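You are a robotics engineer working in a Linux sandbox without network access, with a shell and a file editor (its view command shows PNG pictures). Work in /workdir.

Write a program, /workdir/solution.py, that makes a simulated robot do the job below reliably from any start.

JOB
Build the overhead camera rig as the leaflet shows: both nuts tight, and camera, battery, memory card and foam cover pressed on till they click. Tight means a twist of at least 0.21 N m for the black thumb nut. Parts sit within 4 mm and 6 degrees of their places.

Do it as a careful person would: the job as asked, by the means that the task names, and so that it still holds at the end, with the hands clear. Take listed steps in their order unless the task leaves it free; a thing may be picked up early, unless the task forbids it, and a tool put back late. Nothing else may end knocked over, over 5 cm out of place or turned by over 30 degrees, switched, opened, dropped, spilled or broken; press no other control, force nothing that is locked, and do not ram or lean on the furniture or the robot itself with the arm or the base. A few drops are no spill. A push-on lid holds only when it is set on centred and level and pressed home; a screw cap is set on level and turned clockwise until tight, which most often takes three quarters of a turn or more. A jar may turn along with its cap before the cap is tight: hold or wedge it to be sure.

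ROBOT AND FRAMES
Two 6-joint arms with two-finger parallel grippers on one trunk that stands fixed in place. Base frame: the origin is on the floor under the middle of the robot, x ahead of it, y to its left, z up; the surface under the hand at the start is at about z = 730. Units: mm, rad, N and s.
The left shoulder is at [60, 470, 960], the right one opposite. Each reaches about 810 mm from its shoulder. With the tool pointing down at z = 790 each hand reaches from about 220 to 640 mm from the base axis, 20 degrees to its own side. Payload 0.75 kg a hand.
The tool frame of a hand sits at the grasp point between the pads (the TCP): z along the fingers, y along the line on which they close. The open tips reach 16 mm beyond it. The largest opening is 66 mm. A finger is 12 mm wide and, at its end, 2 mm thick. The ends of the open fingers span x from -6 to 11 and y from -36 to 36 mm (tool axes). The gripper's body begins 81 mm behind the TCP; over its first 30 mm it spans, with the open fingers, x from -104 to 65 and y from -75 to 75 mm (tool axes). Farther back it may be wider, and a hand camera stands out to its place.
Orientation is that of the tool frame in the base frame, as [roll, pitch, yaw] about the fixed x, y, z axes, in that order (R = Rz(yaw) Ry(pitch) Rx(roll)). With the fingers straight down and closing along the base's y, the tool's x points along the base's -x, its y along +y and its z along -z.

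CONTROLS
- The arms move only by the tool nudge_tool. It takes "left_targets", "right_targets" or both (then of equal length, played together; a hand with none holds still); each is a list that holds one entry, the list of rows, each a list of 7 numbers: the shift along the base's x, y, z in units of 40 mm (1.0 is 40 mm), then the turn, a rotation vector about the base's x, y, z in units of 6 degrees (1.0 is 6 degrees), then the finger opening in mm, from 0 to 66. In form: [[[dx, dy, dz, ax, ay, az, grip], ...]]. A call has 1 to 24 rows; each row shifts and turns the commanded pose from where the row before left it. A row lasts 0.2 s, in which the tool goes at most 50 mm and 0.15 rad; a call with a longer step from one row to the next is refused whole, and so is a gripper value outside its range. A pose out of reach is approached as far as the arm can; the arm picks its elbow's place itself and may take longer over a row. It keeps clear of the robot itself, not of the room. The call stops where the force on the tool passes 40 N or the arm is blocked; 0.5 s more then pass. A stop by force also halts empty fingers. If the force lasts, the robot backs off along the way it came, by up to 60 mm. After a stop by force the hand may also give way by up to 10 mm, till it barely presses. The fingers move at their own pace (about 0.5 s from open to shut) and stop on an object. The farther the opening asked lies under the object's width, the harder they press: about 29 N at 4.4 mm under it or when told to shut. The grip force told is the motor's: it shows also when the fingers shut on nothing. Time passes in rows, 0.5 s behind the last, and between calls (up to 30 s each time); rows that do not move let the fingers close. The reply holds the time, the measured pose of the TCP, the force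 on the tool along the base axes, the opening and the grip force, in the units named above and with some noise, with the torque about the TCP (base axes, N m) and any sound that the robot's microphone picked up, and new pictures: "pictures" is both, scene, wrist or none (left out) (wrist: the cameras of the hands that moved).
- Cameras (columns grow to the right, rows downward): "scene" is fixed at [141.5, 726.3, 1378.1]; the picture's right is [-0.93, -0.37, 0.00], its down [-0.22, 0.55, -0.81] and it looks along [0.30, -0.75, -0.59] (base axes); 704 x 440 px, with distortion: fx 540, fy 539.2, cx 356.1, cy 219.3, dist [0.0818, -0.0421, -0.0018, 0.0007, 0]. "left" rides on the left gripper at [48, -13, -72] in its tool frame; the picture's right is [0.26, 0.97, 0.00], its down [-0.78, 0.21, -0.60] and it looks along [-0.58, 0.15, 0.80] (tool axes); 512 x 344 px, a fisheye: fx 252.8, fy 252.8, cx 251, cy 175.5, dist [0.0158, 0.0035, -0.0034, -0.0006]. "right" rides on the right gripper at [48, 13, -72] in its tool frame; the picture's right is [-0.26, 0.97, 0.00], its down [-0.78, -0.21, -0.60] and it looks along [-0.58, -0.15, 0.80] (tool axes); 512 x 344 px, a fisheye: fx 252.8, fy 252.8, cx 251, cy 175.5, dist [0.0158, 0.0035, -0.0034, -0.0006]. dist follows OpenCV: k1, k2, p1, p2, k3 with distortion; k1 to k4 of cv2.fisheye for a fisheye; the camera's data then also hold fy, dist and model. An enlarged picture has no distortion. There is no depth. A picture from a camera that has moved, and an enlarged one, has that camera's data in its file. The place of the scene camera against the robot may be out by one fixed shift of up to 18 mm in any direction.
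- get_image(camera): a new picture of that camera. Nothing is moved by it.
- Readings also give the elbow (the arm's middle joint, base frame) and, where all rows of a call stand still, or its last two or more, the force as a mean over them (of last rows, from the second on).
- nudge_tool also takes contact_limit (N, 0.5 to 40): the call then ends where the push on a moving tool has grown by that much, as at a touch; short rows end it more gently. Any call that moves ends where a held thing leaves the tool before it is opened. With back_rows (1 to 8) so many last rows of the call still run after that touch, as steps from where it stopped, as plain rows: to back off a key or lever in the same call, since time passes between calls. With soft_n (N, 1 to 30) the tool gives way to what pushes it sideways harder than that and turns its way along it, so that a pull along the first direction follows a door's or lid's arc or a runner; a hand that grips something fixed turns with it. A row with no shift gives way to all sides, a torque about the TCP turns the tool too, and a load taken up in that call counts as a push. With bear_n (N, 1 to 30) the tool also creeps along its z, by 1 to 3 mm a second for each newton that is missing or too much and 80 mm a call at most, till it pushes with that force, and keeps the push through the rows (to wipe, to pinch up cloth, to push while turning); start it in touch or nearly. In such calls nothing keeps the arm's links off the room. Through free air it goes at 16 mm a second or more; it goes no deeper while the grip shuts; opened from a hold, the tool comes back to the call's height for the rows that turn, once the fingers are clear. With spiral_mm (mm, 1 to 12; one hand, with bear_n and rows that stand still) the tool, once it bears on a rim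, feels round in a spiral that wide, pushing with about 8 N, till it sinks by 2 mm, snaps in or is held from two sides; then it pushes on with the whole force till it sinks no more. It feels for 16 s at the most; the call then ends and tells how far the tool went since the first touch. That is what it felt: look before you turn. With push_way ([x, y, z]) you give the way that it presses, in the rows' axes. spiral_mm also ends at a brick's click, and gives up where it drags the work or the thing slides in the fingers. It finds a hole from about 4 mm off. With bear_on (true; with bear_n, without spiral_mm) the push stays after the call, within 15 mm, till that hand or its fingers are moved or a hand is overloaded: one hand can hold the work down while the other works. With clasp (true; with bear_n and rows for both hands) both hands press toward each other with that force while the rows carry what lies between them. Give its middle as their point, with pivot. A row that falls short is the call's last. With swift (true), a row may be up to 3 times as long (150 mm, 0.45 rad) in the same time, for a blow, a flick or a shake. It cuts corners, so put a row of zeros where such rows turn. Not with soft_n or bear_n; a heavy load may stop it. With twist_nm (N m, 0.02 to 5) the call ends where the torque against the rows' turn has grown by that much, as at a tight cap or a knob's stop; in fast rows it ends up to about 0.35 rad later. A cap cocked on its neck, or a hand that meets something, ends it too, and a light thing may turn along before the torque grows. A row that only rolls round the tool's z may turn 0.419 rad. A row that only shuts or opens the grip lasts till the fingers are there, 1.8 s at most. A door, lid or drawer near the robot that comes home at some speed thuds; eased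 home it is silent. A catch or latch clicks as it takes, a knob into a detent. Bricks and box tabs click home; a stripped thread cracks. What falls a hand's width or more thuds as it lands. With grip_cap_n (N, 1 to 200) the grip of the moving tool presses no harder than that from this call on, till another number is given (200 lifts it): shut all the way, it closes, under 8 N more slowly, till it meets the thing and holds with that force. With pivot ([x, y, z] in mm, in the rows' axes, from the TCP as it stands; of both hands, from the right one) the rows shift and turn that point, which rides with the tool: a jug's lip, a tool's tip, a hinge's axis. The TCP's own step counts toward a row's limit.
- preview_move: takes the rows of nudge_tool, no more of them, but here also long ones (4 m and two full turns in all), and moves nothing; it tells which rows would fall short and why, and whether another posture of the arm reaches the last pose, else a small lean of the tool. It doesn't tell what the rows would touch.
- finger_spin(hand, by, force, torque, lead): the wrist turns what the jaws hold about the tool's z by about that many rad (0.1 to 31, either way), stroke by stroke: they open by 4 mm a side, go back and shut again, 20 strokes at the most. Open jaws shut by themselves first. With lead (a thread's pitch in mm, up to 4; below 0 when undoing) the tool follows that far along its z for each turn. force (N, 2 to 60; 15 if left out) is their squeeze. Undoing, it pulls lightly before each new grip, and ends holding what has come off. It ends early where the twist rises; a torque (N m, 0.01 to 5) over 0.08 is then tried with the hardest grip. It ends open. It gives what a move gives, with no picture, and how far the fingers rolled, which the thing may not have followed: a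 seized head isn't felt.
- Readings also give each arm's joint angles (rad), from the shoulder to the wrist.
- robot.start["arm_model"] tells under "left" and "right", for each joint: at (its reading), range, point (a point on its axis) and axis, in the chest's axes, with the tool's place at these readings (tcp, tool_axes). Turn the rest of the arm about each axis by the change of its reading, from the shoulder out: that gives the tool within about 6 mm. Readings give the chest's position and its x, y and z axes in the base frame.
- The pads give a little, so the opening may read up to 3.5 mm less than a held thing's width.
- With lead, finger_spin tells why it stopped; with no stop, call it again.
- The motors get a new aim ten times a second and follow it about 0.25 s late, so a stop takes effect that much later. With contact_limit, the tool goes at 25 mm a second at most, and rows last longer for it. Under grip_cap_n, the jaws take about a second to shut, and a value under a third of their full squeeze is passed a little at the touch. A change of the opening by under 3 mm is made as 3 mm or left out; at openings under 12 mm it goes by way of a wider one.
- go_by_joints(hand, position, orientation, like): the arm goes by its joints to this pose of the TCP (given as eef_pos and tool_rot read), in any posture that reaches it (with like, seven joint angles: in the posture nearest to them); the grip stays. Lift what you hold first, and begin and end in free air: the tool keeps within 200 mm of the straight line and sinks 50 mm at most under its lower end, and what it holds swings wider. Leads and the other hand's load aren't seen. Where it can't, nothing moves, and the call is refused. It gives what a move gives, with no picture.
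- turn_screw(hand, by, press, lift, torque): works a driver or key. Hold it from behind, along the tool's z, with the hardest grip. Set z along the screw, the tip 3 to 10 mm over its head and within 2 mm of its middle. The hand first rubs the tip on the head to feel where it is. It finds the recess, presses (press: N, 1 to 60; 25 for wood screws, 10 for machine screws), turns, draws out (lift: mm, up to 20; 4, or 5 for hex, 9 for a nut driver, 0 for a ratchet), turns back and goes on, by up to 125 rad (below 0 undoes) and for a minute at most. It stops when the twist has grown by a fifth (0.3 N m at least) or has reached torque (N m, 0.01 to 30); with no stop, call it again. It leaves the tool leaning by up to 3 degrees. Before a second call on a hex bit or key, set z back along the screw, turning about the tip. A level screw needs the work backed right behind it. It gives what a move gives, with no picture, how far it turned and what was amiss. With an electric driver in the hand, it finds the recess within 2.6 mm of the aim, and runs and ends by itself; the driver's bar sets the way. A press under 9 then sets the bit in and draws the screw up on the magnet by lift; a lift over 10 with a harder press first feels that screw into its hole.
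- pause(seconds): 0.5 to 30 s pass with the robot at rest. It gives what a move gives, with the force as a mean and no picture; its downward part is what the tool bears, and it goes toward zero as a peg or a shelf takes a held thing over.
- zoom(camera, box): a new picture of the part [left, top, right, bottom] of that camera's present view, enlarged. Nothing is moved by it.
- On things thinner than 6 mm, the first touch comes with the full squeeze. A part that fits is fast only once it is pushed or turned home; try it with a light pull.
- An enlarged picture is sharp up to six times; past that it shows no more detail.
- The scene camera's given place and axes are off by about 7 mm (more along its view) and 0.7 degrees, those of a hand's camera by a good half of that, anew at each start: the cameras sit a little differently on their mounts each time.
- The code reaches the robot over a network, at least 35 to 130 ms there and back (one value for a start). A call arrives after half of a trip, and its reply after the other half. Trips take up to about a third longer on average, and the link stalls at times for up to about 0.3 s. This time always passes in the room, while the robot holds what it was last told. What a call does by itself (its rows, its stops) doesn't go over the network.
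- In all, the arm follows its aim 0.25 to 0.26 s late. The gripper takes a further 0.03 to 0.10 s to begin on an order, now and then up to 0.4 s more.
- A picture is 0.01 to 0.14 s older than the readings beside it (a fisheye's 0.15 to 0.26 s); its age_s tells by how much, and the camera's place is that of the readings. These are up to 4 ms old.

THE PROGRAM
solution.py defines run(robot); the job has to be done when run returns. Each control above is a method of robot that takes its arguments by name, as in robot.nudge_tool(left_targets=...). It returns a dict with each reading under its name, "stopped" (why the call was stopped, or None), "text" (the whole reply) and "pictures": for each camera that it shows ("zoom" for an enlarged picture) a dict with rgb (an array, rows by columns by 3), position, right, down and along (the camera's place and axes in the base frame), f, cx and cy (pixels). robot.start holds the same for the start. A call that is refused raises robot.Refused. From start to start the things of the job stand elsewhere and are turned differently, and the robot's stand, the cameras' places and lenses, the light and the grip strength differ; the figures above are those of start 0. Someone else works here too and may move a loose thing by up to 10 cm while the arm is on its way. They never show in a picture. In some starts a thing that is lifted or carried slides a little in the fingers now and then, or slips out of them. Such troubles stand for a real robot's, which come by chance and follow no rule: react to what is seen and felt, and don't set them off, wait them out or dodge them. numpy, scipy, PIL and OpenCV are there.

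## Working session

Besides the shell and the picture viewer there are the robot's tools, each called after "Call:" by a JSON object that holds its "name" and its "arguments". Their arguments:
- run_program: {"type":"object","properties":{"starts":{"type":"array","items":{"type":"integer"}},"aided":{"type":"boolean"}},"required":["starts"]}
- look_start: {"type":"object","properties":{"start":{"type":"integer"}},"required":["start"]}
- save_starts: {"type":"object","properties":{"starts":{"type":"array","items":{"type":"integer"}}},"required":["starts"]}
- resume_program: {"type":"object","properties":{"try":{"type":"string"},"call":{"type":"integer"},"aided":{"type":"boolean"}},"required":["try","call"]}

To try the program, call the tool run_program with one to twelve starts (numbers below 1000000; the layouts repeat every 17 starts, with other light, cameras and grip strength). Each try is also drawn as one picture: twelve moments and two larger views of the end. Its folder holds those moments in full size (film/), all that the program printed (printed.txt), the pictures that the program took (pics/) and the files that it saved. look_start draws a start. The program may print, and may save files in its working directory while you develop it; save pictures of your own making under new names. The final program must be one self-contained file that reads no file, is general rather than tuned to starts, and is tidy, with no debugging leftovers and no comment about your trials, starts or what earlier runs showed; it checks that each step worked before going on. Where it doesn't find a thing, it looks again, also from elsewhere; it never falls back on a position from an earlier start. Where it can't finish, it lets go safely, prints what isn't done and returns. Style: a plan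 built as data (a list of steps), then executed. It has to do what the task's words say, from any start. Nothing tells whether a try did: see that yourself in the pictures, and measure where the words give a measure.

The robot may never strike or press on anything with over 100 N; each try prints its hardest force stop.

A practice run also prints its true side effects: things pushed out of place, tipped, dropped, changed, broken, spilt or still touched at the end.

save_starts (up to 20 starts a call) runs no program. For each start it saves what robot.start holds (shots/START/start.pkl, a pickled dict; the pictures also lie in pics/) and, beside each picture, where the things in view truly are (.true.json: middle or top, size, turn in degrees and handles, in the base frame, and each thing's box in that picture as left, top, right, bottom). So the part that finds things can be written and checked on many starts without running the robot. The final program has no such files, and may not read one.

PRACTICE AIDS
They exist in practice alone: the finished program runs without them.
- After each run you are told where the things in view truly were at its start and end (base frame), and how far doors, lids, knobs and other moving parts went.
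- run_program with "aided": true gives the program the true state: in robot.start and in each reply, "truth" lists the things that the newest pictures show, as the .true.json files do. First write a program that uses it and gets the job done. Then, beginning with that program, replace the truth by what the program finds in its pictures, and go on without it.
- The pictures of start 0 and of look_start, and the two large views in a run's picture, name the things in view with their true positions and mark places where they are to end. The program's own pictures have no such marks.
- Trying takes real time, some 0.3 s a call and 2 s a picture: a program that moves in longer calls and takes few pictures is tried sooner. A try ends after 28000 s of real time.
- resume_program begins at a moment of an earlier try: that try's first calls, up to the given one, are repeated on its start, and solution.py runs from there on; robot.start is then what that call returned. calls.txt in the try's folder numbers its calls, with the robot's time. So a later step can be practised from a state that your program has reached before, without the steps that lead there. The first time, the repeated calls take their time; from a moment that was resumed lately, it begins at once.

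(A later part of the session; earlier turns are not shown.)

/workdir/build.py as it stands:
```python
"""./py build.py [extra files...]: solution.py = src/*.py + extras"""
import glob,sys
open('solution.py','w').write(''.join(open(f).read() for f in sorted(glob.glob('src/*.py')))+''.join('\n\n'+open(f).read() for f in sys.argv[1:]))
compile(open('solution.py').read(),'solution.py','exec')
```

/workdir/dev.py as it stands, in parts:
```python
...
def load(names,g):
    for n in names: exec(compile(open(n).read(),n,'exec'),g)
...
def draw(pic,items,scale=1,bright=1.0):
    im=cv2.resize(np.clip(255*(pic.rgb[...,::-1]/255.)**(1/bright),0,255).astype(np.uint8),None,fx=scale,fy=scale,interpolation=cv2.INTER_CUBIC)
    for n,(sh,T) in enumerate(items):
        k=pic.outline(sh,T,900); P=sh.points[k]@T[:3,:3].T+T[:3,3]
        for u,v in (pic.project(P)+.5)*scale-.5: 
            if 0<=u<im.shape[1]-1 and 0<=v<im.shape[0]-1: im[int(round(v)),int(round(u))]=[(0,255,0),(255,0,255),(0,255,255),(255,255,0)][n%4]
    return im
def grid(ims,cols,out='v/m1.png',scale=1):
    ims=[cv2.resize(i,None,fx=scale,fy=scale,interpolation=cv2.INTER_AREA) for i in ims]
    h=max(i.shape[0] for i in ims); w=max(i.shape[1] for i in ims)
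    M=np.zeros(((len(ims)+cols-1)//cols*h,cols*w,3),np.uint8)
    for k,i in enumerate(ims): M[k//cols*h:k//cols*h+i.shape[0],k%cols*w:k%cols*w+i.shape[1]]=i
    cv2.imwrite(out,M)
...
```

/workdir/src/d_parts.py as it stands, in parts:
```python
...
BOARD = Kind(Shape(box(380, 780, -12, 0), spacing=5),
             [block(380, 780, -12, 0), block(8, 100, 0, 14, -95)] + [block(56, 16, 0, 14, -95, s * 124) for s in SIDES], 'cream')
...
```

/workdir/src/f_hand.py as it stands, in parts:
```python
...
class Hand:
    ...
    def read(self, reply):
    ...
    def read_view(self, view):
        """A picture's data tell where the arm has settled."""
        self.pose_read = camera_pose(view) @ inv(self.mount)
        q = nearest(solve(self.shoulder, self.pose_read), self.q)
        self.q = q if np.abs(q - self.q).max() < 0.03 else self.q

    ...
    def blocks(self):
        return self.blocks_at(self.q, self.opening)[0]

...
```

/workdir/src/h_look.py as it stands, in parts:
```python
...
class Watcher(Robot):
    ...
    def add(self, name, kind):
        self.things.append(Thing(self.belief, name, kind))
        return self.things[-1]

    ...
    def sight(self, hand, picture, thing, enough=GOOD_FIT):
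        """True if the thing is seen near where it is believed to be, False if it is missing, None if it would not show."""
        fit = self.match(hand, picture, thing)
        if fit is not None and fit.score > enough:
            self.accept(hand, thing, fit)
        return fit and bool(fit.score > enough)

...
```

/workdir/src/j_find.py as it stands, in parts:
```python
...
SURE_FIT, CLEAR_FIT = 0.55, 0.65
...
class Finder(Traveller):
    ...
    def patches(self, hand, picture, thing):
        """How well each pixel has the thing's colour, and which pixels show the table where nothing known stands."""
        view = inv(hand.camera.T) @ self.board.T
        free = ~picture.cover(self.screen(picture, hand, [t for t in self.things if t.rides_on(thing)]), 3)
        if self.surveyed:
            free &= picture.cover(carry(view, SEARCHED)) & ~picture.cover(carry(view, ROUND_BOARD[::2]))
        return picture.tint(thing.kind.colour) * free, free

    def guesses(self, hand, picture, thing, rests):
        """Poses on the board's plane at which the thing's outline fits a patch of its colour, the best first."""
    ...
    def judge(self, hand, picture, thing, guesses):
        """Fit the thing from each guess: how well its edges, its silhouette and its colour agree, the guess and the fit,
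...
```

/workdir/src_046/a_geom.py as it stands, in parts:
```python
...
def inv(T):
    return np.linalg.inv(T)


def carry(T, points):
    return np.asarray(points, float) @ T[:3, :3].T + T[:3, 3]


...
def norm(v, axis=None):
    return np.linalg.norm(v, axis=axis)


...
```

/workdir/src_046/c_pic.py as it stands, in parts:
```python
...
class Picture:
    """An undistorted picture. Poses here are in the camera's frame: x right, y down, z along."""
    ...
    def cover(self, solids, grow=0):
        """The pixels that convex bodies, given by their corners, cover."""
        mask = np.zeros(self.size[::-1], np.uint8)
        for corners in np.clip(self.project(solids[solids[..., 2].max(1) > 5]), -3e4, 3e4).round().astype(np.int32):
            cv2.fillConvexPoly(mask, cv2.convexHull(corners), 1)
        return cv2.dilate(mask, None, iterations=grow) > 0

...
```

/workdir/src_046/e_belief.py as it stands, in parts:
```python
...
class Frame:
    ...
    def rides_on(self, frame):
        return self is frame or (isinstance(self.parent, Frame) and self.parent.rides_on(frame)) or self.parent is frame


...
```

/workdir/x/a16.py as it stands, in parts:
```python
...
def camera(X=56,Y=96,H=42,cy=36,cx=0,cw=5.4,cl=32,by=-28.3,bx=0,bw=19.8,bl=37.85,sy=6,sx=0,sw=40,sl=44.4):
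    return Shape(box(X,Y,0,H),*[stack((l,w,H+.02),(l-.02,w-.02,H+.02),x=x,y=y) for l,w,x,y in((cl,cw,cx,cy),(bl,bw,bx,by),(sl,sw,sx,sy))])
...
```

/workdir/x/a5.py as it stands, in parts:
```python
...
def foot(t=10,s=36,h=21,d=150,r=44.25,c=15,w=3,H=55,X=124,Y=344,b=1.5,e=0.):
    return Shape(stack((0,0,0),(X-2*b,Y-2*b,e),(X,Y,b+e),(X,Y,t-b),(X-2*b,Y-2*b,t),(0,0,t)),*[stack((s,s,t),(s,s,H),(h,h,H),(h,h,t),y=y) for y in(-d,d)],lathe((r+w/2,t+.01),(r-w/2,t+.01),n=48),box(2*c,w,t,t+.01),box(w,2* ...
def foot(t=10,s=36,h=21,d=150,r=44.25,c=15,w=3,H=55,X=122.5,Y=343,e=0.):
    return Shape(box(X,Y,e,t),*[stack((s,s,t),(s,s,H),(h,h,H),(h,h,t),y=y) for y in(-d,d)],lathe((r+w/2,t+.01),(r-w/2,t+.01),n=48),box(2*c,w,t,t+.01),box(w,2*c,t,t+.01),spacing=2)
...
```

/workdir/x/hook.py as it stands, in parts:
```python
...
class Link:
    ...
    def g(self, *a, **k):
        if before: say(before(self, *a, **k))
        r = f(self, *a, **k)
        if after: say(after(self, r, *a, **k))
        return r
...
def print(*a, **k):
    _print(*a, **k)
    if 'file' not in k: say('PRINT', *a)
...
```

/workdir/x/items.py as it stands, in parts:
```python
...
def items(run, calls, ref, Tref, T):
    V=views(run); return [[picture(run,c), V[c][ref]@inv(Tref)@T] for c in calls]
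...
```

```bash
cd /workdir && ./py build.py && cat src/m_skill.py
```

```text
# ---------------------------------------------------------------- taking and leaving things

# How a thing may have moved in the fingers: a slide downward in mm and a swivel in degrees.
SLIPS = [(mm, 0) for mm in range(0, 46, 2)] + [(0, s * degrees) for degrees in range(6, 70, 6) for s in SIDES]
# A thing that lies lower than this, in mm, is taken with the fingertips resting on what it lies on.
FLAT = 8


def around(point, size):
    return point + block(2 * size, 2 * size, -size, size)


class Handler(Planner):
    """Picks things up, passes them from hand to hand and sets them down."""

    def lose(self, thing):
        thing.put(None, thing.T, 30, 20)
        thing.known = False

    def face(self, hand, thing):
        """Bring the hand's camera to see the thing from the side; False if there is no place to do so."""
        q = self.viewpoint(hand, thing.centre, 130 + thing.kind.size.max(), lambda cameras: 3 * np.abs(cameras[:, 2, 2] + 0.45),
                           (thing, thing.parent))
        if q is not None:
            self.travel(hand, q)
        return q is not None

    def inspect(self, hand, thing, twins=False):
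        """Look at a loose thing close by, and tell it from its look-alike poses if asked; if it is not there, it is lost."""
        for _ in range(2):
            picture = self.snap(hand, thing.blocks.reshape(-1, 3))
            if twins and thing.parent is None:
                self.tell_apart(hand, picture, thing)
            if self.sight(hand, picture, thing) is not False:
                return
            thing.doubt(4, 4, about=thing.centre)
        carried_off = (thing.built or thing.support is not thing) and self.relocate(thing.support)
        if not (carried_off or thing.built or thing.parent in self.hands):
            self.lose(thing)
        raise Trouble('the %s is not where it was' % thing.name)

    def square_up(self, hand, local, mm, degrees):
        """What the fingers grip is square and centred between them, but may slide and swivel there by about so much."""
        tool, across = inv(local), hand.hold.grasp[:3, 1]
        tool = pose(tool[:3, 3] - across * (across @ (tool[:3, 3] - hand.hold.grasp[:3, 3])),
                    rotation(np.cross(tool[:3, 1], across)) @ tool[:3, :3])
        hand.holds.put(hand, hand.T @ inv(tool), (mm, 0.35, mm), (0.5, degrees, 0.5), hand.T, hand.T[:3, 3])

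    def fit_in_fingers(self, hand, eye, picture, *place):
        """Fit the held thing near a place in the fingers, given as to square_up: the evidence for it, the fit and that place."""
        self.square_up(hand, *place)
        fit = self.match(eye, picture, hand.holds)
        return picture.evidence(fit) if fit and fit.score > 0.35 else 0.0, fit, place

    def likely_slips(self, hand, eye, picture, local):
        """The few places in the fingers, after a slip from the given one, at which the held thing fits the picture best."""
        thing, view, down = hand.holds, inv(eye.camera.T) @ hand.T, unit(-hand.T[2, :3] * (1, 0, 1))
        places = [shift(*mm * down) @ turn('y', degrees) @ local for mm, degrees in SLIPS
                  if mm < 0.6 * thing.kind.size.max() and not thing.kind.give]
        fits = [(picture.evidence(fit), place) for place in places for fit in picture.slide(thing.shape, view @ place, 12, 1)]
        return [local] + [place for _, place in sorted(fits, key=lambda entry: -entry[0])[:3]]

    def sight_in_fingers(self, hand, eye):
        """Find, with one hand's camera, how the thing sits in the fingers; False if it does not show."""
        before = centre = hand.holds.local
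        picture = self.snap(eye, hand.holds.blocks.reshape(-1, 3), 20)
        best = self.fit_in_fingers(hand, eye, picture, before, 1.2, 2.5)
        while True:
            slipped = max((self.fit_in_fingers(hand, eye, picture, place, 3, 5)
                           for place in self.likely_slips(hand, eye, picture, centre)), key=lambda entry: entry[0])
            if slipped[0] <= 1.1 * best[0] + 15:
                break
            best, centre = slipped, inv(hand.T) @ eye.camera.T @ slipped[1].T
        self.square_up(hand, *best[2])
        if best[0] > 0:
            self.accept(eye, hand.holds, best[1])
        return best[0] > 0

    def check_hold(self, hand, eye=None):
        """Make sure that the thing is still in the fingers, and find how it sits there; True if it has barely moved.
        The eye of the other hand looks too, if it is at hand."""
        thing, before = hand.holds, hand.holds.local
        if not hand.gripping:
            raise Trouble('the %s has slipped out' % thing.name)
        self.square_up(hand, before, 1.5, 3)
        seen = [self.sight_in_fingers(hand, looker) for looker in (None if hand.blind else hand, eye) if looker]
        if seen and not any(seen):
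            raise Trouble('the %s does not show in the fingers' % thing.name)
        return norm(gap(inv(before), inv(thing.local)) * (1, 1, 1, 40, 40, 40)) < 5

    def home_in(self, hand, goal, mm):
        """Go to a pose, and make up for what the arm falls short of it; gives how far off it still is."""
        for _ in range(3):
            self.glide({hand: goal}, 9)
            off = norm(gap(hand.T, goal)[:3])
            if not mm < off < 7:
                break
        return off

    def approach(self, hold, thing):
        """Bring the open fingers round the thing, by sight."""
        hand, planned = hold.hand, hold.T @ hold.grasp
        grasp = inv(thing.T) @ planned
        hand.hold, hand.grip = hold._replace(grasp=grasp, before=None), opening_for(hold.width)
        self.travel(hand, hold.q[-1], hold.q)
        self.inspect(hand, thing, twins=True)
        if norm(gap(planned, thing.T @ grasp) * (1, 1, 1, 50, 50, 50)) > 9:
            raise Trouble('the %s lies otherwise than it seemed to' % thing.name)
        self.home_in(hand, thing.T @ grasp @ shift(z=4 - hold.back), 2.5)
        self.inspect(hand, thing)
        hand.way_out = [thing.T @ grasp @ shift(z=-hold.back)]
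        if self.home_in(hand, thing.T @ grasp, 1.6) > 3:
            thing.doubt(3, 4, about=thing.centre)
            raise Trouble('the fingers do not get round the %s' % thing.name)

    def shut(self, hand, thing):
        width = hand.hold.width
        with contextlib.suppress(Stopped):
            self.set_grip(hand, width - thing.kind.give - 8, 4)
        if not hand.gripping or not width - 2 * thing.kind.give - 7 < hand.opening < width + 3:
            hand.grip = opening_for(width)
            thing.doubt(3, 4, about=thing.centre)
            raise Trouble('the fingers did not shut on the %s' % thing.name)

    def take_over(self, hand, thing):
        kind, hold = thing.kind, hand.hold
        hand.holds, hand.blind = thing, hand.hides(kind, inv(hold.grasp), hold.width)
        if kind.give:
            thing.shape = kind.shape.squeezed(hold.grasp[:3, 1], hand.opening / hold.width)
        self.square_up(hand, inv(hand.T) @ thing.T, 1.2, 2.5)

    def pick(self, thing, hold):
        hand, rise = hold.hand, lift_for(thing)
        self.approach(hold, thing)
        if np.ptp(thing.blocks[..., 2]) < FLAT:
            self.glide({hand: shift(z=-3) @ hand.T}, 3, free=False)
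        self.shut(hand, thing)
        if thing.parent is not None:
            thing.parent.doubt((1.5, 1.5, 0), (0, 0, 1))
        self.take_over(hand, thing)
        hand.way_out = [shift(z=rise) @ hand.T]
        self.back_out(hand, 8)
        self.check_hold(hand)

    def back_out(self, hand, pace=12.0):
        """Leave a tight place by the way that was noted on going in."""
        while hand.way_out:
            self.glide({hand: hand.way_out.pop(0)}, pace)

    def release(self, hand):
        hand.holds = None
        self.set_grip(hand, opening_for(hand.hold.width), 3)
        hand.way_out = [hand.T @ shift(z=-hand.hold.back)]
        self.back_out(hand)

    def confirm_hold(self, hand, eye=None):
        if not self.check_hold(hand, eye):
            raise Trouble('the %s has moved in the fingers' % hand.holds.name)

    def bring(self, hold, station):
        self.travel(hold.hand, hold.q[station], hold.q)
        self.confirm_hold(hold.hand)

    def hand_over(self, thing, give, take):
        self.bring(give, 0)
        T = thing.T @ inv(give.T) @ take.T
        take = take._replace(T=T, q=[nearest(take.hand.angles(T @ take.grasp @ shift(z=-take.back)), take.q[-1])])
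        self.approach(take, thing)
        self.shut(take.hand, thing)
        take.hand.way_out = []
        self.take_over(take.hand, thing)
        self.release(give.hand)
        self.check_hold(take.hand)

    def set_down(self, thing, hold):
        hand = hold.hand
        self.bring(hold, -3)
        goal = hold.T @ inv(thing.local)
        hand.way_out = [shift(z=25) @ goal]
        self.glide({hand: shift(z=6) @ goal})
        self.glide({hand: shift(z=-1.5) @ goal}, 4, free=False)
        thing.put(None, shift(z=hold.T[2, 3] - thing.T[2, 3]) @ upright(thing.T), (1.5, 1.5, 0.4), (0.3, 0.3, 2))
        self.release(hand)
        self.inspect(hand, thing)

    def lay_aside(self, thing, hand):
        """Put down what the hand holds on a free part of the board, however it sits in the fingers, to be found afresh."""
        hold = hand.hold._replace(cost=0.0, grasp=inv(thing.local))
        ways = (turn('z', np.arange(0, 360, 30))[:, None] @ turn('y', np.arange(-90, 91, 7.5)) @ DOWN @ thing.local).reshape(-1, 4, 4)
        corners = spread_blocks(ways, thing.kind.blocks).reshape(len(ways), -1, 3)
        ways = shift(*-corners.mean(1).T[:2], 2 - corners[..., 2].min(1)) @ ways
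        rests = np.array(thing.kind.steady)[:, None] @ thing.kind.alike
        askew = 1 - (ways[:, 2, :3] @ rests[..., 2, :3].reshape(-1, 3).T).max(1)
        places = np.array([shift(x, y) for x in range(-120, 121, 40) for y in range(-320, 321, 40)])
        poses = (places[:, None] @ ways).reshape(-1, 4, 4)
        inside = (np.abs(spread_blocks(poses, thing.kind.blocks)[..., :2]) < HALF_BOARD - 30).all((1, 2, 3))
        poses, askew = self.board.T @ poses[inside], np.tile(askew, len(places))[inside]
        cost = strain(hand.angles(poses @ hold.grasp)).min(1) + 100 * askew + np.abs(poses[:, 1, 3]) / 150
        cost += self.chance.random(len(poses))
        poses, cost = poses[np.argsort(cost)[:3000]], np.sort(cost)[:3000]
        others = np.concatenate([t.blocks[t is self.board:] for t in self.things if t.known and t is not thing])
        room = clearance(spread_blocks(poses, thing.kind.blocks), others)
        for height, T in itertools.product((0, 6, 12), poses[np.argsort(cost + 30 / np.maximum(room - 5, 0.1))[:150]]):
            for there in self.placed([hold], thing, shift(z=height) @ T, 25):
                self.travel(hand, there.q[-3], there.q)
                self.glide({hand: there.T @ hold.grasp}, 5, free=False)
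                self.lose(thing)
                return self.release(hand)
        raise Trouble('there is no room to lay the %s aside' % thing.name)

    def empty_hands(self):
        for hand in self.hands:
            if hand.holds:
                self.lay_aside(hand.holds, hand)

    def withdraw(self):
        self.empty_hands()
        for hand in self.hands:
            hand.grip = WIDEST
            self.park(hand)

    def recover(self, setbacks):
        """After a trouble: note what has left the fingers, get the hands into free air and look at what they hold.
        Every few setbacks they put it down, for a fresh grip."""
        self.setbacks = setbacks
        for hand in self.hands:
            if hand.holds and not hand.gripping:
                self.lose(hand.holds)
                hand.holds, hand.way_out = None, hand.way_out or [hand.T]
            if not hand.holds and hand.way_out:
                self.set_grip(hand, opening_for(hand.hold.width), 3)
            self.back_out(hand)
            if hand.holds:
                with contextlib.suppress(Trouble):
                    self.check_hold(hand)
        if setbacks % 4 == 0:
            self.empty_hands()
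```

```bash
cd /workdir && awk '$1>97 && $1<113' runs/047_start108/log.txt | cut -c1-220; echo; awk '$1>95 && $1<105' runs/047_start110/log.txt | cut -c1-220
```

```text
  97.8 #66     drive l 15 err [-1.1 -0.9 -1.4]
  97.8 #66 DROP post [435.2  93.2 944.6]
 100.8 #67   REPLY None ['heard: thud']
 100.8 #67   pick diffuser at [368.1 329.6 746.3]: left tilt -23 at [ 0.  0. 58.] w4 cost 0.1
 104.2 #68   REPLY stopped in row 13 (left hand): the held thing left the tool; the commanded pose is now the measured one []
 104.9 #69     go l q4 1.32 err [-0.2  0.1 -0.2] dq [-0.  0.  0.  0. -0. -0.]
 104.9 #69 FAILED diffuser stopped in row 13 (left hand): the held thing left the tool; the commanded pose is now the measured one
 104.9 #69   pick diffuser at [368. 280. 745.]: left tilt -23 at [ 0.  0. 58.] w4 cost 0.1
 106.7 #70     drive l 3 err [ 0.4  1.4 -2. ]
 106.7 #71     look l diffuser 0.46 (1.1,0.4)
 107.7 #72     glide l err [ 0.2  0.2 -0.3  0.4  0.   0.3] F [ 2.5 -0.5 -1.3]
 107.7 #74     look l diffuser 0.48 (10.2,5.5)
 109.9 #75     glide l err [ 0.3 -0.1  0.4  0.2  0.3 -0.2] F [-0.9  1.3  0.9]
 111.5 #76 FAILED diffuser the fingers did not shut on the diffuser

  95.3 #63     drive l 13 err [ 0.2  0.1 -2.2]
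  95.3 #63 DROP post [499.7  73.1 911.7]
  97.9 #64   pick diffuser at [422.3 324.2 745.9]: left tilt -15 at [ 0.  0. 58.] w4 cost 0.1
 101.8 #65   REPLY stopped in row 13 (left hand): the held thing left the tool; the commanded pose is now the measured one []
 102.7 #66     go l q4 1.28 err [-0.1  0.  -0.1] dq [-0. -0.  0. -0. -0. -0.]
 102.7 #66 FAILED diffuser stopped in row 13 (left hand): the held thing left the tool; the commanded pose is now the measured one
 102.7 #66   pick diffuser at [421.6 273.8 746.1]: left tilt -15 at [ 0.  0. 58.] w4 cost 0.1
 104.4 #67     drive l 3 err [-1.2  1.7 -2.1]
 104.4 #69     look l diffuser 0.52 (8.8,2.9)
 104.4 #69 FAILED diffuser the diffuser lies otherwise than it seemed to
 104.4 #69   pick microphone at [ 640.2 -270.3  746.1]: right tilt 23 at [ 0.  0. 60.] w18 cost 0.2
```

```bash
cd /workdir && cat dev.py | head -70 && cat > x/sh.py <<'EOF'
exec(open('x/st.py').read())
import io
def unpack(b,cls=None):
    class U(pickle.Unpickler):
        def persistent_load(s,p): return None if p=='link' else G[p]
        def find_class(s,m,n): return (lambda name:G[name]) if n=='eval' else super().find_class(m,n)
    w=U(io.BytesIO(b)).load()[0]
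    for t in w.things: t.shape=t.kind.shape
    if cls: w.__class__=cls
    return w
def shots(s): return pickle.load(open('runs/047_start%d/shots.pkl'%s,'rb'))
STARTS=[100,102,108,110,115,119]
EOF
cat > x/t_a.py <<'EOF'
exec(open('x/sh.py').read())
ims=[]
for s in STARTS:
    S=shots(s)
    print(s,len(S),[(u['name'],np.round(u['centre']).astype(int).tolist()) for u in S[0][3]][:3], S[0][3][0].keys())
    ims+= [S[i][2]['rgb'] for i in (0,2,3)]
ims=[cv2.resize(i,(340,340),interpolation=cv2.INTER_AREA) for i in ims]
cv2.imwrite('v/m1.png',np.vstack([np.hstack(ims[i:i+6]) for i in (0,6,12)])[...,::-1])
EOF
./py x/t_a.py
```

```text
"""dev helpers"""
import glob,pickle,json,sys,time
import numpy as np, cv2
np.set_printoptions(precision=2,suppress=True,linewidth=200)
def load(names,g):
    for n in names: exec(compile(open(n).read(),n,'exec'),g)
def cam_of(d):
    T=np.eye(4); R=np.array([d['right'],d['down'],d['along']]).T; u,s,v=np.linalg.svd(R); T[:3,:3]=u@v; T[:3,3]=d['position']; return T
def draw(pic,items,scale=1,bright=1.0):
    im=cv2.resize(np.clip(255*(pic.rgb[...,::-1]/255.)**(1/bright),0,255).astype(np.uint8),None,fx=scale,fy=scale,interpolation=cv2.INTER_CUBIC)
    for n,(sh,T) in enumerate(items):
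        k=pic.outline(sh,T,900); P=sh.points[k]@T[:3,:3].T+T[:3,3]
        for u,v in (pic.project(P)+.5)*scale-.5: 
            if 0<=u<im.shape[1]-1 and 0<=v<im.shape[0]-1: im[int(round(v)),int(round(u))]=[(0,255,0),(255,0,255),(0,255,255),(255,255,0)][n%4]
    return im
def grid(ims,cols,out='v/m1.png',scale=1):
    ims=[cv2.resize(i,None,fx=scale,fy=scale,interpolation=cv2.INTER_AREA) for i in ims]
    h=max(i.shape[0] for i in ims); w=max(i.shape[1] for i in ims)
    M=np.zeros(((len(ims)+cols-1)//cols*h,cols*w,3),np.uint8)
    for k,i in enumerate(ims): M[k//cols*h:k//cols*h+i.shape[0],k%cols*w:k%cols*w+i.shape[1]]=i
    cv2.imwrite(out,M)
def flip(im): return cv2.rotate(im,cv2.ROTATE_180)
def bundle(G,make,P,items,fixed=(),iters=4,spread=(6,2.5),tight=0.6,verbose=True):
    """items: list of [pic,T(camera frame)]; fits poses and params P (dict) of make(**P)."""
    P=dict(P); names=[k for k in P if k not in fixed]
    for it in range(iters):
        S=make(**P); D=[]
        for k in names:
            Q=dict(P); Q[k]+=1e-4; S2=make(**Q)
            D.append((S2.points-S.points)/1e-4 if S2.points.shape==S.points.shape else np.zeros_like(S.points))
        D=np.array(D); H=np.eye(len(names))*1.0; b=np.zeros(len(names)); sc=[]
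        for item in items:
            pic,T=item[:2]
            if len(item)==2:
                f=pic.fit(S,T,G['spread_of'](T,spread[0],1)+G['spread_of'](T,0,spread[1],np.zeros(3))); item.append(0)
            else: f=pic.settle(S,T,T,G['spread_of'](T,2,1),4 if it<iters/2 else 0)
            item[1]=T=f.T; item[2]=f.score; sc.append(f.score)
            if f.score<0.25: continue
            k=pic.outline(S,T,900); px,n,J=pic.linearise(S,T,k)
            near=max(2,6-it); off,cl=pic.edges_near(px,n,near)
            A=np.einsum('nj,mnj->nm',J[:,:3],D[:,k]@T[:3,:3].T)
            w=cl/(1+(off/max(tight,near-2))**2)**2
            Hp=J.T@(w[:,None]*J)+np.diag([.01]*3+[10]*3); B=J.T@(w[:,None]*A); Hi=np.linalg.inv(Hp)
            H+=A.T@(w[:,None]*A)-B.T@Hi@B; b+=A.T@(w*off)-B.T@Hi@(J.T@(w*off))
        d=np.linalg.solve(H,b)
        for k,x in zip(names,d): P[k]=float(P[k]+1.3*x)
    if verbose: print(', '.join(f'{k}={P[k]:.2f}' for k in names),'| scores',np.round(sc,2))
    return P
100 8 [('rig foot', [576, -67, 769]), ('rig post', [530, 194, 752]), ('spacer sleeve', [297, -28, 760])] dict_keys(['name', 'centre', 'size', 'yaw', 'tilt', 'foot_top_z'])
102 8 [('rig foot', [506, -33, 769]), ('rig post', [419, 236, 752]), ('spacer sleeve', [396, 185, 760])] dict_keys(['name', 'centre', 'size', 'yaw', 'tilt', 'foot_top_z'])
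108 8 [('rig foot', [518, -20, 769]), ('rig post', [360, 187, 752]), ('spacer sleeve', [318, 392, 754])] dict_keys(['name', 'centre', 'size', 'yaw', 'tilt', 'foot_top_z'])
110 8 [('rig foot', [568, -20, 769]), ('rig post', [429, 182, 752]), ('spacer sleeve', [412, 212, 760])] dict_keys(['name', 'centre', 'size', 'yaw', 'tilt', 'foot_top_z'])
115 8 [('rig foot', [564, -63, 769]), ('rig post', [342, 176, 752]), ('spacer sleeve', [285, 305, 760])] dict_keys(['name', 'centre', 'size', 'yaw', 'tilt', 'foot_top_z'])
119 8 [('rig foot', [506, -33, 769]), ('rig post', [410, 236, 769]), ('spacer sleeve', [388, 206, 760])] dict_keys(['name', 'centre', 'size', 'yaw', 'tilt', 'foot_top_z'])
```

View /workdir/v/m1.png

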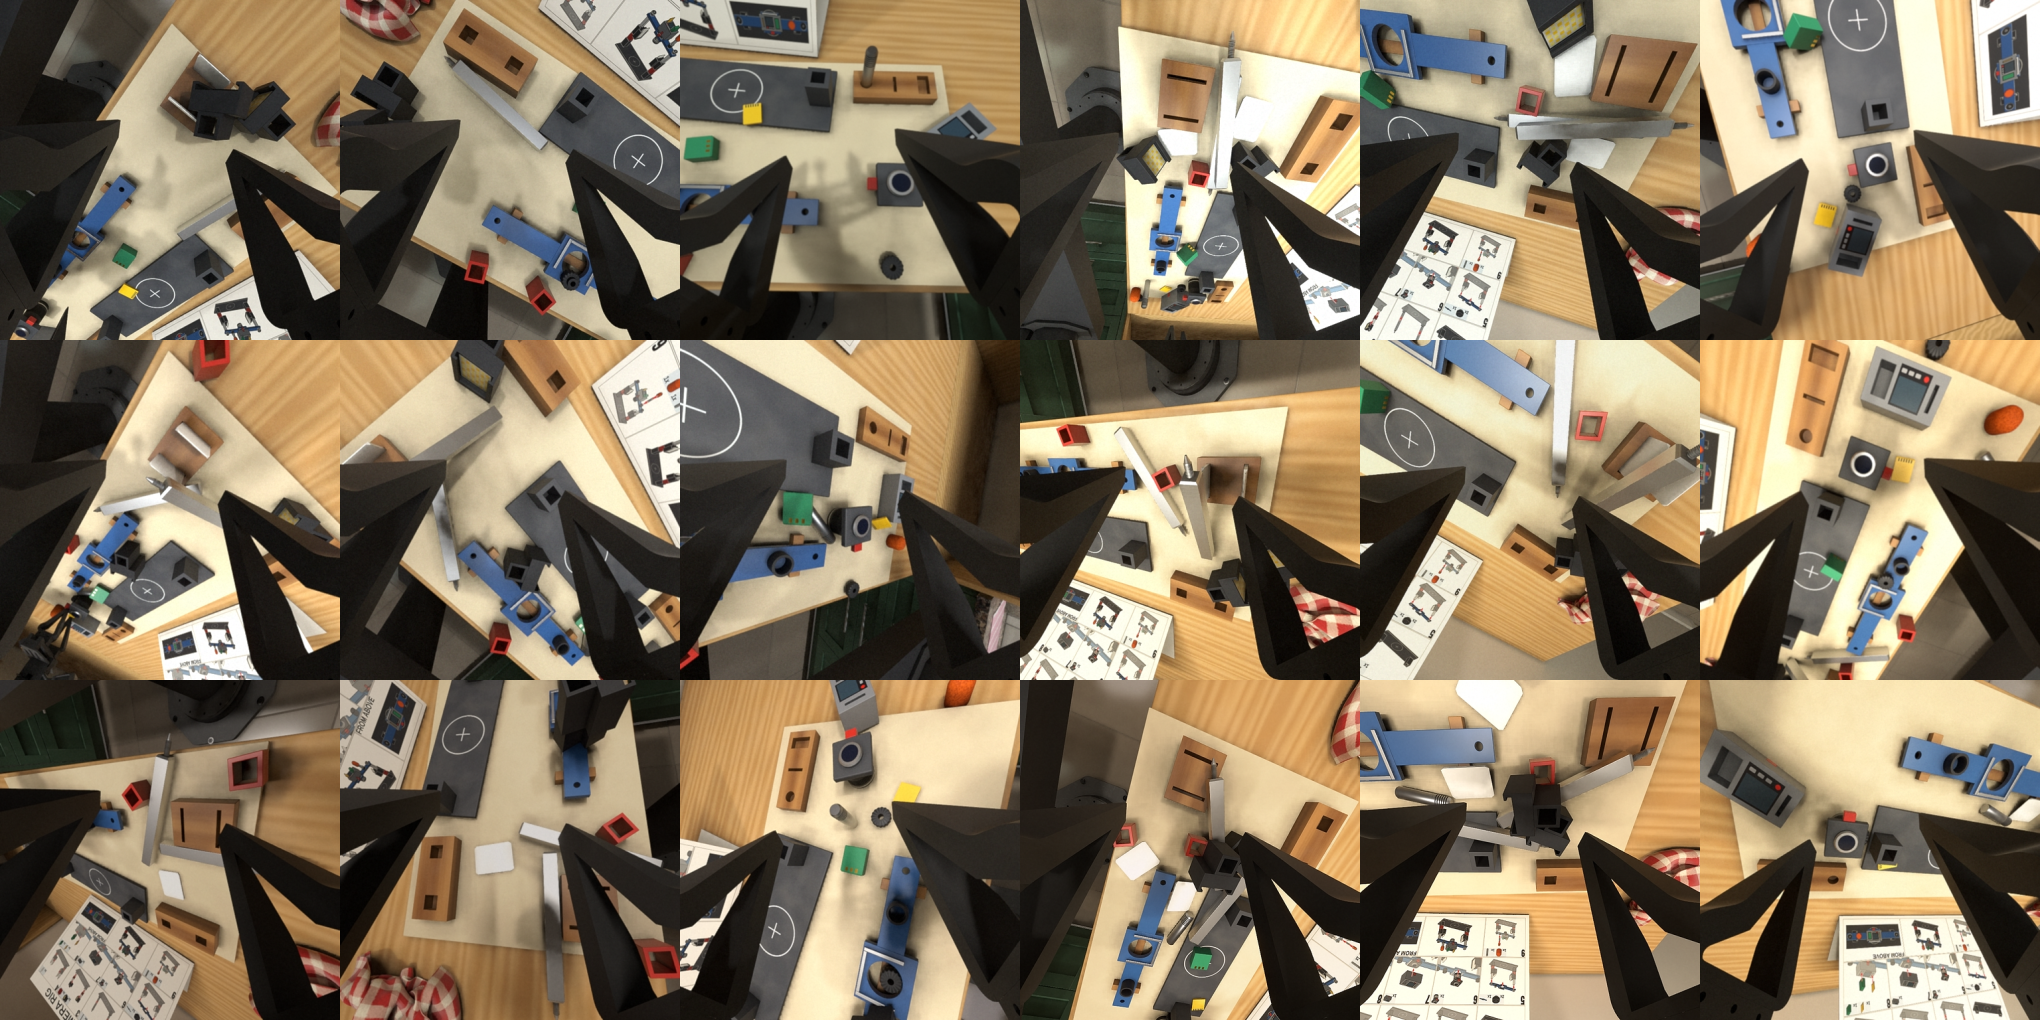

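```bash
cd /workdir && cat > x/t_a.py <<'EOF'
exec(open('x/sh.py').read())
ims=[]
for s in (102,115,119,108):
    S=shots(s)
    for i in (0,2,3):
        side,b,view,truth,near=S[i]
        w=unpack(b); hand=[h for h in w.hands if h.side==side][0]; hand.read_view(view); pic=Picture(view)
        rgb=cv2.GaussianBlur(pic.rgb,(0,0),1).astype(np.float32)
        blue=(rgb[...,2]+5)/(rgb[...,0]+5)
        V=inv(hand.camera.T)@w.board.T
        free=w.patches(hand,pic,w.things[3])[1]&pic.cover(carry(V,BOARD.blocks[:1]))
        m=np.median(blue[free]); print(s,i,m,np.median(rgb[free],0))
        ims.append(pic.rgb[...,::-1]); ims.append(cv2.cvtColor(np.uint8(np.clip((blue-m)/0.2*200+50,0,255)),cv2.COLOR_GRAY2BGR))
grid(ims,6,scale=0.62)
EOF
./py x/t_a.py
```

```text
102 0 0.88030887 [253. 252. 217.]
102 2 0.8 [185. 176. 149.]
102 3 0.7876448 [248. 230. 191.]
115 0 0.722973 [185. 164. 132.]
115 2 0.72906405 [191. 171. 137.]
115 3 0.7380952 [240. 217. 175.]
119 0 0.69361705 [224. 197. 152.]
119 2 0.6882591 [220. 192. 149.]
119 3 0.7171315 [240. 217. 167.]
108 0 0.7777778 [224. 207. 173.]
108 2 0.775 [215. 198. 164.]
108 3 0.7888889 [195. 170. 137.]
```

View /workdir/v/m1.png

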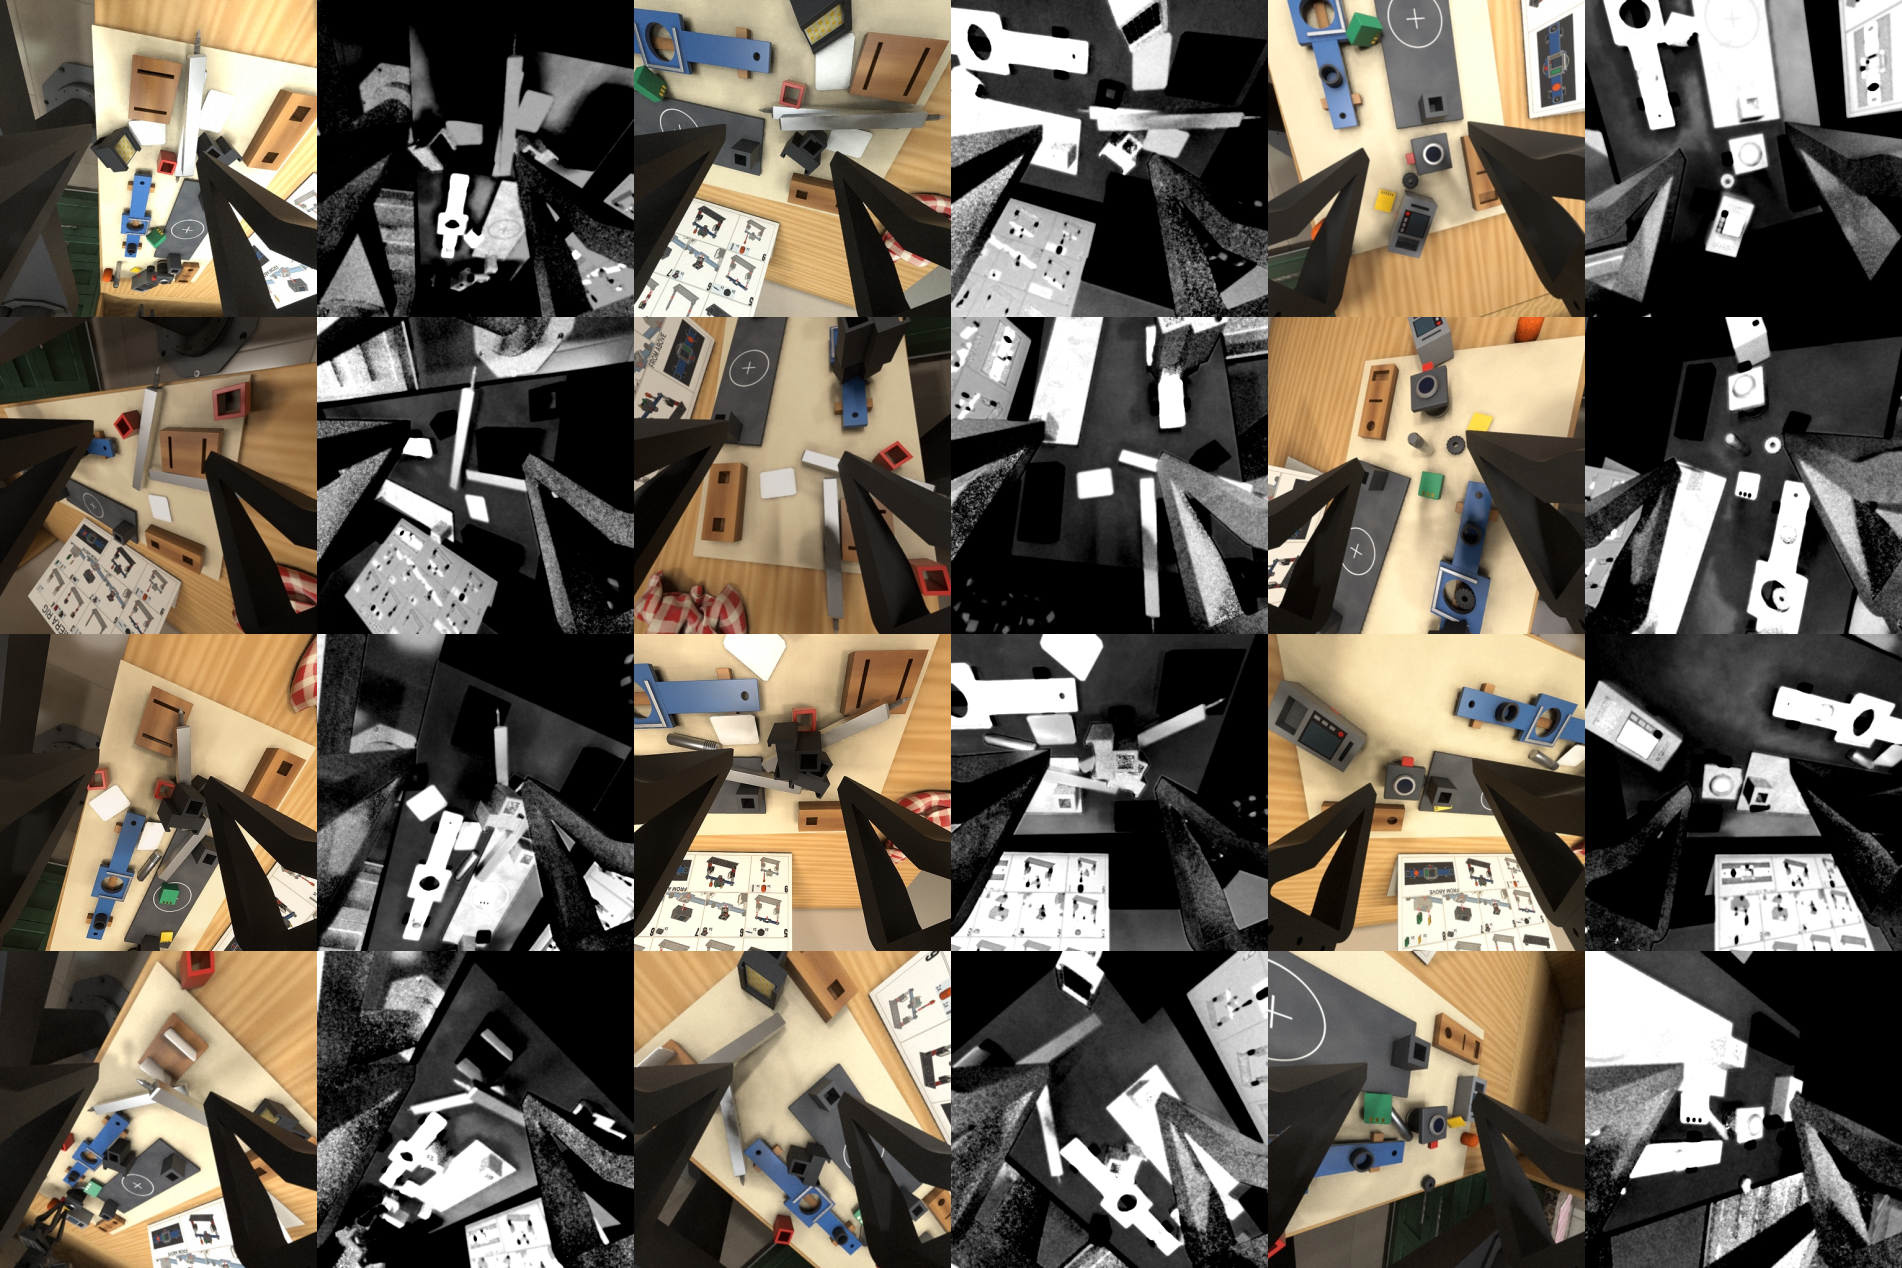

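```bash
cd /workdir && cat x/ed1.py && cat > x/t_search.py <<'EOF'
exec(open('x/sh.py').read())
NAMES={'post':'post','diffuser':'diffuser','microphone':'micro','memory card':'card','battery':'battery','light panel':'panel','nut':'nut'}
only=[a for a in sys.argv[1:] if not a.isdigit()]; starts=[int(a) for a in sys.argv[1:] if a.isdigit()] or STARTS
ims=[]
for s in starts:
    res={}
    for i,(side,b,view,truth,near) in enumerate(shots(s)):
        w=unpack(b); w.foot.built=True; w.setbacks=1; hand=[h for h in w.hands if h.side==side][0]; hand.read_view(view); pic=Picture(view)
        for t in sorted(w.things,key=lambda t:t not in (w.bridge,w.foot)):
            if t.known and not any(t.rides_on(h) for h in w.hands): w.sight(hand,pic,t,SURE_FIT)
        done=set()
        for t in w.things:
            if t.known or t.kind in done or t.name not in NAMES or (only and not any(o in t.name for o in only)): continue
            done.add(t.kind)
            T=[u for u in truth if NAMES[t.name] in u['name'] and 'rack' not in u['name'] and 'foam' not in u['name']]
            J=w.judge(hand,pic,t,[(g,None) for g in w.guesses(hand,pic,t,t.kind.steady)])
            if not J or J[0][0]<SURE_FIT-0.1:
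                for u in T: res.setdefault((t.name,tuple(np.round(u['centre']).astype(int)),u.get('tilt')),[]).append('.')
                continue
            c=carry(hand.camera.T@J[0][2].T,t.kind.shape.centre)
            u=min(T,key=lambda u:norm(u['centre']-c),default=None); d=norm(u['centre']-c) if u else 999
            if d>25:
                res.setdefault((t.name,'FALSE',0),[]).append('%d:%.2f'%(i,J[0][0])); ims.append(draw(pic,[(t.kind.shape,J[0][2].T)])); continue
            txt='%d:%.2f/%d'%(i,J[0][0],d)
            for name,cc,rgb,f,mid,camT in near:
                if norm(cc-u['centre'])<1:
                    close=Picture(dict(rgb=rgb,f=f,cx=mid[0],cy=mid[1]))
                    K=w.judge_close(hand,close,t,J) if hasattr(w,'judge_close') else w.judge(hand,close,t,(lambda g:g+[g[0]@tw for tw in t.kind.twins])([(T_,f_.T) for wo,T_,f_ in J[:4] if wo>J[0][0]-0.2]))
                    if K:
                        P=hand.camera.T@K[0][2].T
                        txt+='>%.2f/%d/t%d'%(K[0][0],norm(carry(P,t.kind.shape.centre)-cc),np.degrees(np.arccos(np.clip(P[2,2],-1,1))))
                        if K[0][0]<0.6: ims.append(draw(close,[(t.kind.shape,K[0][2].T)]))
                    else: txt+='>none'
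            res.setdefault((t.name,tuple(np.round(u['centre']).astype(int)),u.get('tilt')),[]).append(txt)
    for k,v in sorted(res.items(),key=str): print(s,k[0],*[np.array(x).tolist() for x in k[1:]],' '.join(v))
if ims: grid(ims[:24],6,scale=0.6)
EOF
time ./py x/t_search.py
```

```text
import re
def sub(path, old, new, count=1):
    s=open(path).read()
    assert s.count(old)>=1, (path, old)
    assert count!=1 or s.count(old)==1, ('many', path, old)
    open(path,'w').write(s.replace(old,new))
def method(path, name, new):
    """replace a method or function by name"""
    s=open(path).read()
    m=re.search(r'^( *)def %s\(.*?(?=^\1(?:def |@)|^class |^# ---|^def |^[A-Z_]+ = |\Z)'%name, s, re.S|re.M)
    assert m,(path,name)
    tail=m.group(0)[len(m.group(0).rstrip('\n')):]
    open(path,'w').write(s[:m.start()]+new.strip('\n')+tail+s[m.end():])
100 battery [464, -31, 751] 90 0:0.80/2>0.63/2/t90 1:0.75/1>0.78/0/t89 . 3:0.85/2>0.71/3/t90 4:0.87/1>0.70/2/t89 5:0.77/2>0.78/1/t89 . 7:0.80/2>0.69/1/t89
100 light panel [399, 284, 803] 33 . . . . . . . .
100 light panel [455, 325, 767] 0 . . . . . . . .
100 nut [297, -324, 750] 0 . . . . . . . .
100 nut [344, -54, 772] 180 . . . . . . . .
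100 post FALSE 0 0:0.60 3:0.53 7:0.45
100 post [-73, 973, 10] 90 . . . . .
100 post [530, 194, 752] 90 . . . . .
102 battery FALSE 0 4:0.52
102 battery [422, -57, 768] 51 . . . . 5:0.71/6>0.45/5/t0 . .
102 diffuser FALSE 0 4:0.54
102 diffuser [352, 231, 744] 90 . . . . . .
102 diffuser [456, 286, 744] 90 . . . . . 6:0.54/1>0.50/2/t89 .
102 light panel [299, 199, 769] 90 . . . . .
102 light panel [472, 222, 767] 0 . 1:0.68/1>0.66/3/t0 2:0.74/1>0.77/1/t0 . . . 6:0.85/1>0.73/1/t0 .
102 memory card FALSE 0 1:0.63 3:0.78 5:0.76 7:0.77
102 microphone FALSE 0 0:0.73 1:0.56 4:0.63
102 microphone [331, -277, 780] 0 . . . . .
102 nut FALSE 0 0:0.55
102 nut [309, -400, 750] 0 . . .
102 nut [448, -298, 750] 180 1:0.80/2>0.70/2/t179 . 3:0.76/1>0.64/1/t179 . 5:0.79/2>0.75/2/t0 . 7:0.81/1>0.79/1/t179
102 post FALSE 0 0:0.60 1:0.51
102 post [413, 277, 772] 90 . . . . . .
102 post [419, 236, 752] 90 . . . . . .
108 battery [435, -137, 760] 90 0:0.59/9>0.49/11/t87 . . 3:0.74/8>0.67/5/t89 4:0.70/20>0.56/22/t82 5:0.60/8>0.35/8/t93 6:0.51/8 .
108 light panel [417, 61, 771] 10 0:0.72/5>0.81/6/t9 . 2:0.75/5>0.74/5/t9 . . . 6:0.77/5>0.79/6/t9 .
108 light panel [561, 328, 767] 0 . . . . .
108 microphone FALSE 0 6:0.47 7:0.65
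108 microphone [412, -180, 751] 90 . . . . 4:0.51/1>0.14/2/t90 .
108 post FALSE 0 0:0.76 4:0.66 6:0.59 7:0.54
108 post [360, 187, 752] 90 . . . .
108 post [442, 269, 794] 66 . . . .
110 battery [528, -68, 773] 0 . . . . . . . .
110 light panel [546, 383, 764] 22 . . . . . . . .
110 light panel [592, 321, 767] 0 . . . . . . . .
110 memory card FALSE 0 4:0.91
110 microphone FALSE 0 1:0.50
110 microphone [348, -308, 751] 90 . . . . 5:0.66/9>0.64/7/t90 . 7:0.72/6>0.71/5/t89
110 nut FALSE 0 1:0.49 6:0.51
110 nut [431, -76, 772] 0 . . . . . .
110 nut [502, -427, 738] 0 . . . . . .
110 post [429, 182, 752] 90 . 1:0.58/23 2:0.53/9>0.69/9/t89 3:0.49/16 . . . .
110 post [462, 280, 804] 59 . . . . .
115 battery [440, -221, 751] 90 . 1:0.95/5>0.88/5/t89 . 3:0.92/5>0.80/6/t89 . 5:0.84/5>0.67/6/t90 . 7:0.83/5>0.66/5/t89
115 diffuser FALSE 0 0:0.56 1:0.45 5:0.46
115 diffuser [281, 380, 2] 90 . . . . .
115 diffuser [488, 187, 744] 90 . . . . .
115 light panel [358, -7, 791] 4 . . . . . . . .
115 light panel [358, 17, 839] 4 . . . . . . . .
115 memory card FALSE 0 1:0.62 4:0.69 7:0.71
115 microphone FALSE 0 7:0.47
115 microphone [459, -279, 780] 0 . . . . . . .
115 nut FALSE 0 7:0.58
115 nut [353, -72, 755] 4 . 1:0.63/5 . 3:0.58/6>0.63/6/t0 . 5:0.67/6>0.56/6/t0 .
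115 nut [413, -292, 750] 0 . . . .
115 post [342, 176, 752] 90 . . . . . . .
115 post [396, 287, 752] 90 . . 2:0.51/3>0.55/2/t89 . . . . .
119 battery [487, -17, 761] 90 . . . . . . . .
119 diffuser [305, 143, 744] 90 . . . . . 5:0.68/3>0.47/3/t90 . .
119 diffuser [402, 105, 753] 90 . . . . . . .
119 light panel FALSE 0 1:0.49
119 light panel [419, 195, 801] 14 . . . . . .
119 light panel [464, 224, 767] 0 . . . 4:0.57/1>0.55/2/t0 . . .
119 microphone [423, 35, 751] 90 0:0.60/0>0.60/1/t89 1:0.63/5>0.63/1/t90 . . 4:0.62/1>0.66/1/t90 . . .
119 nut FALSE 0 2:0.49
119 nut [309, -400, 750] 0 . . . . . . .
119 nut [495, -223, 757] 90 . . . . . . .
119 post FALSE 0 1:0.60 7:0.45
119 post [410, 236, 769] 81 . . . . . .
119 post [479, 128, 762] 90 . . . . . .
real	5m34.711s
user	5m25.229s
sys	0m0.685s
```

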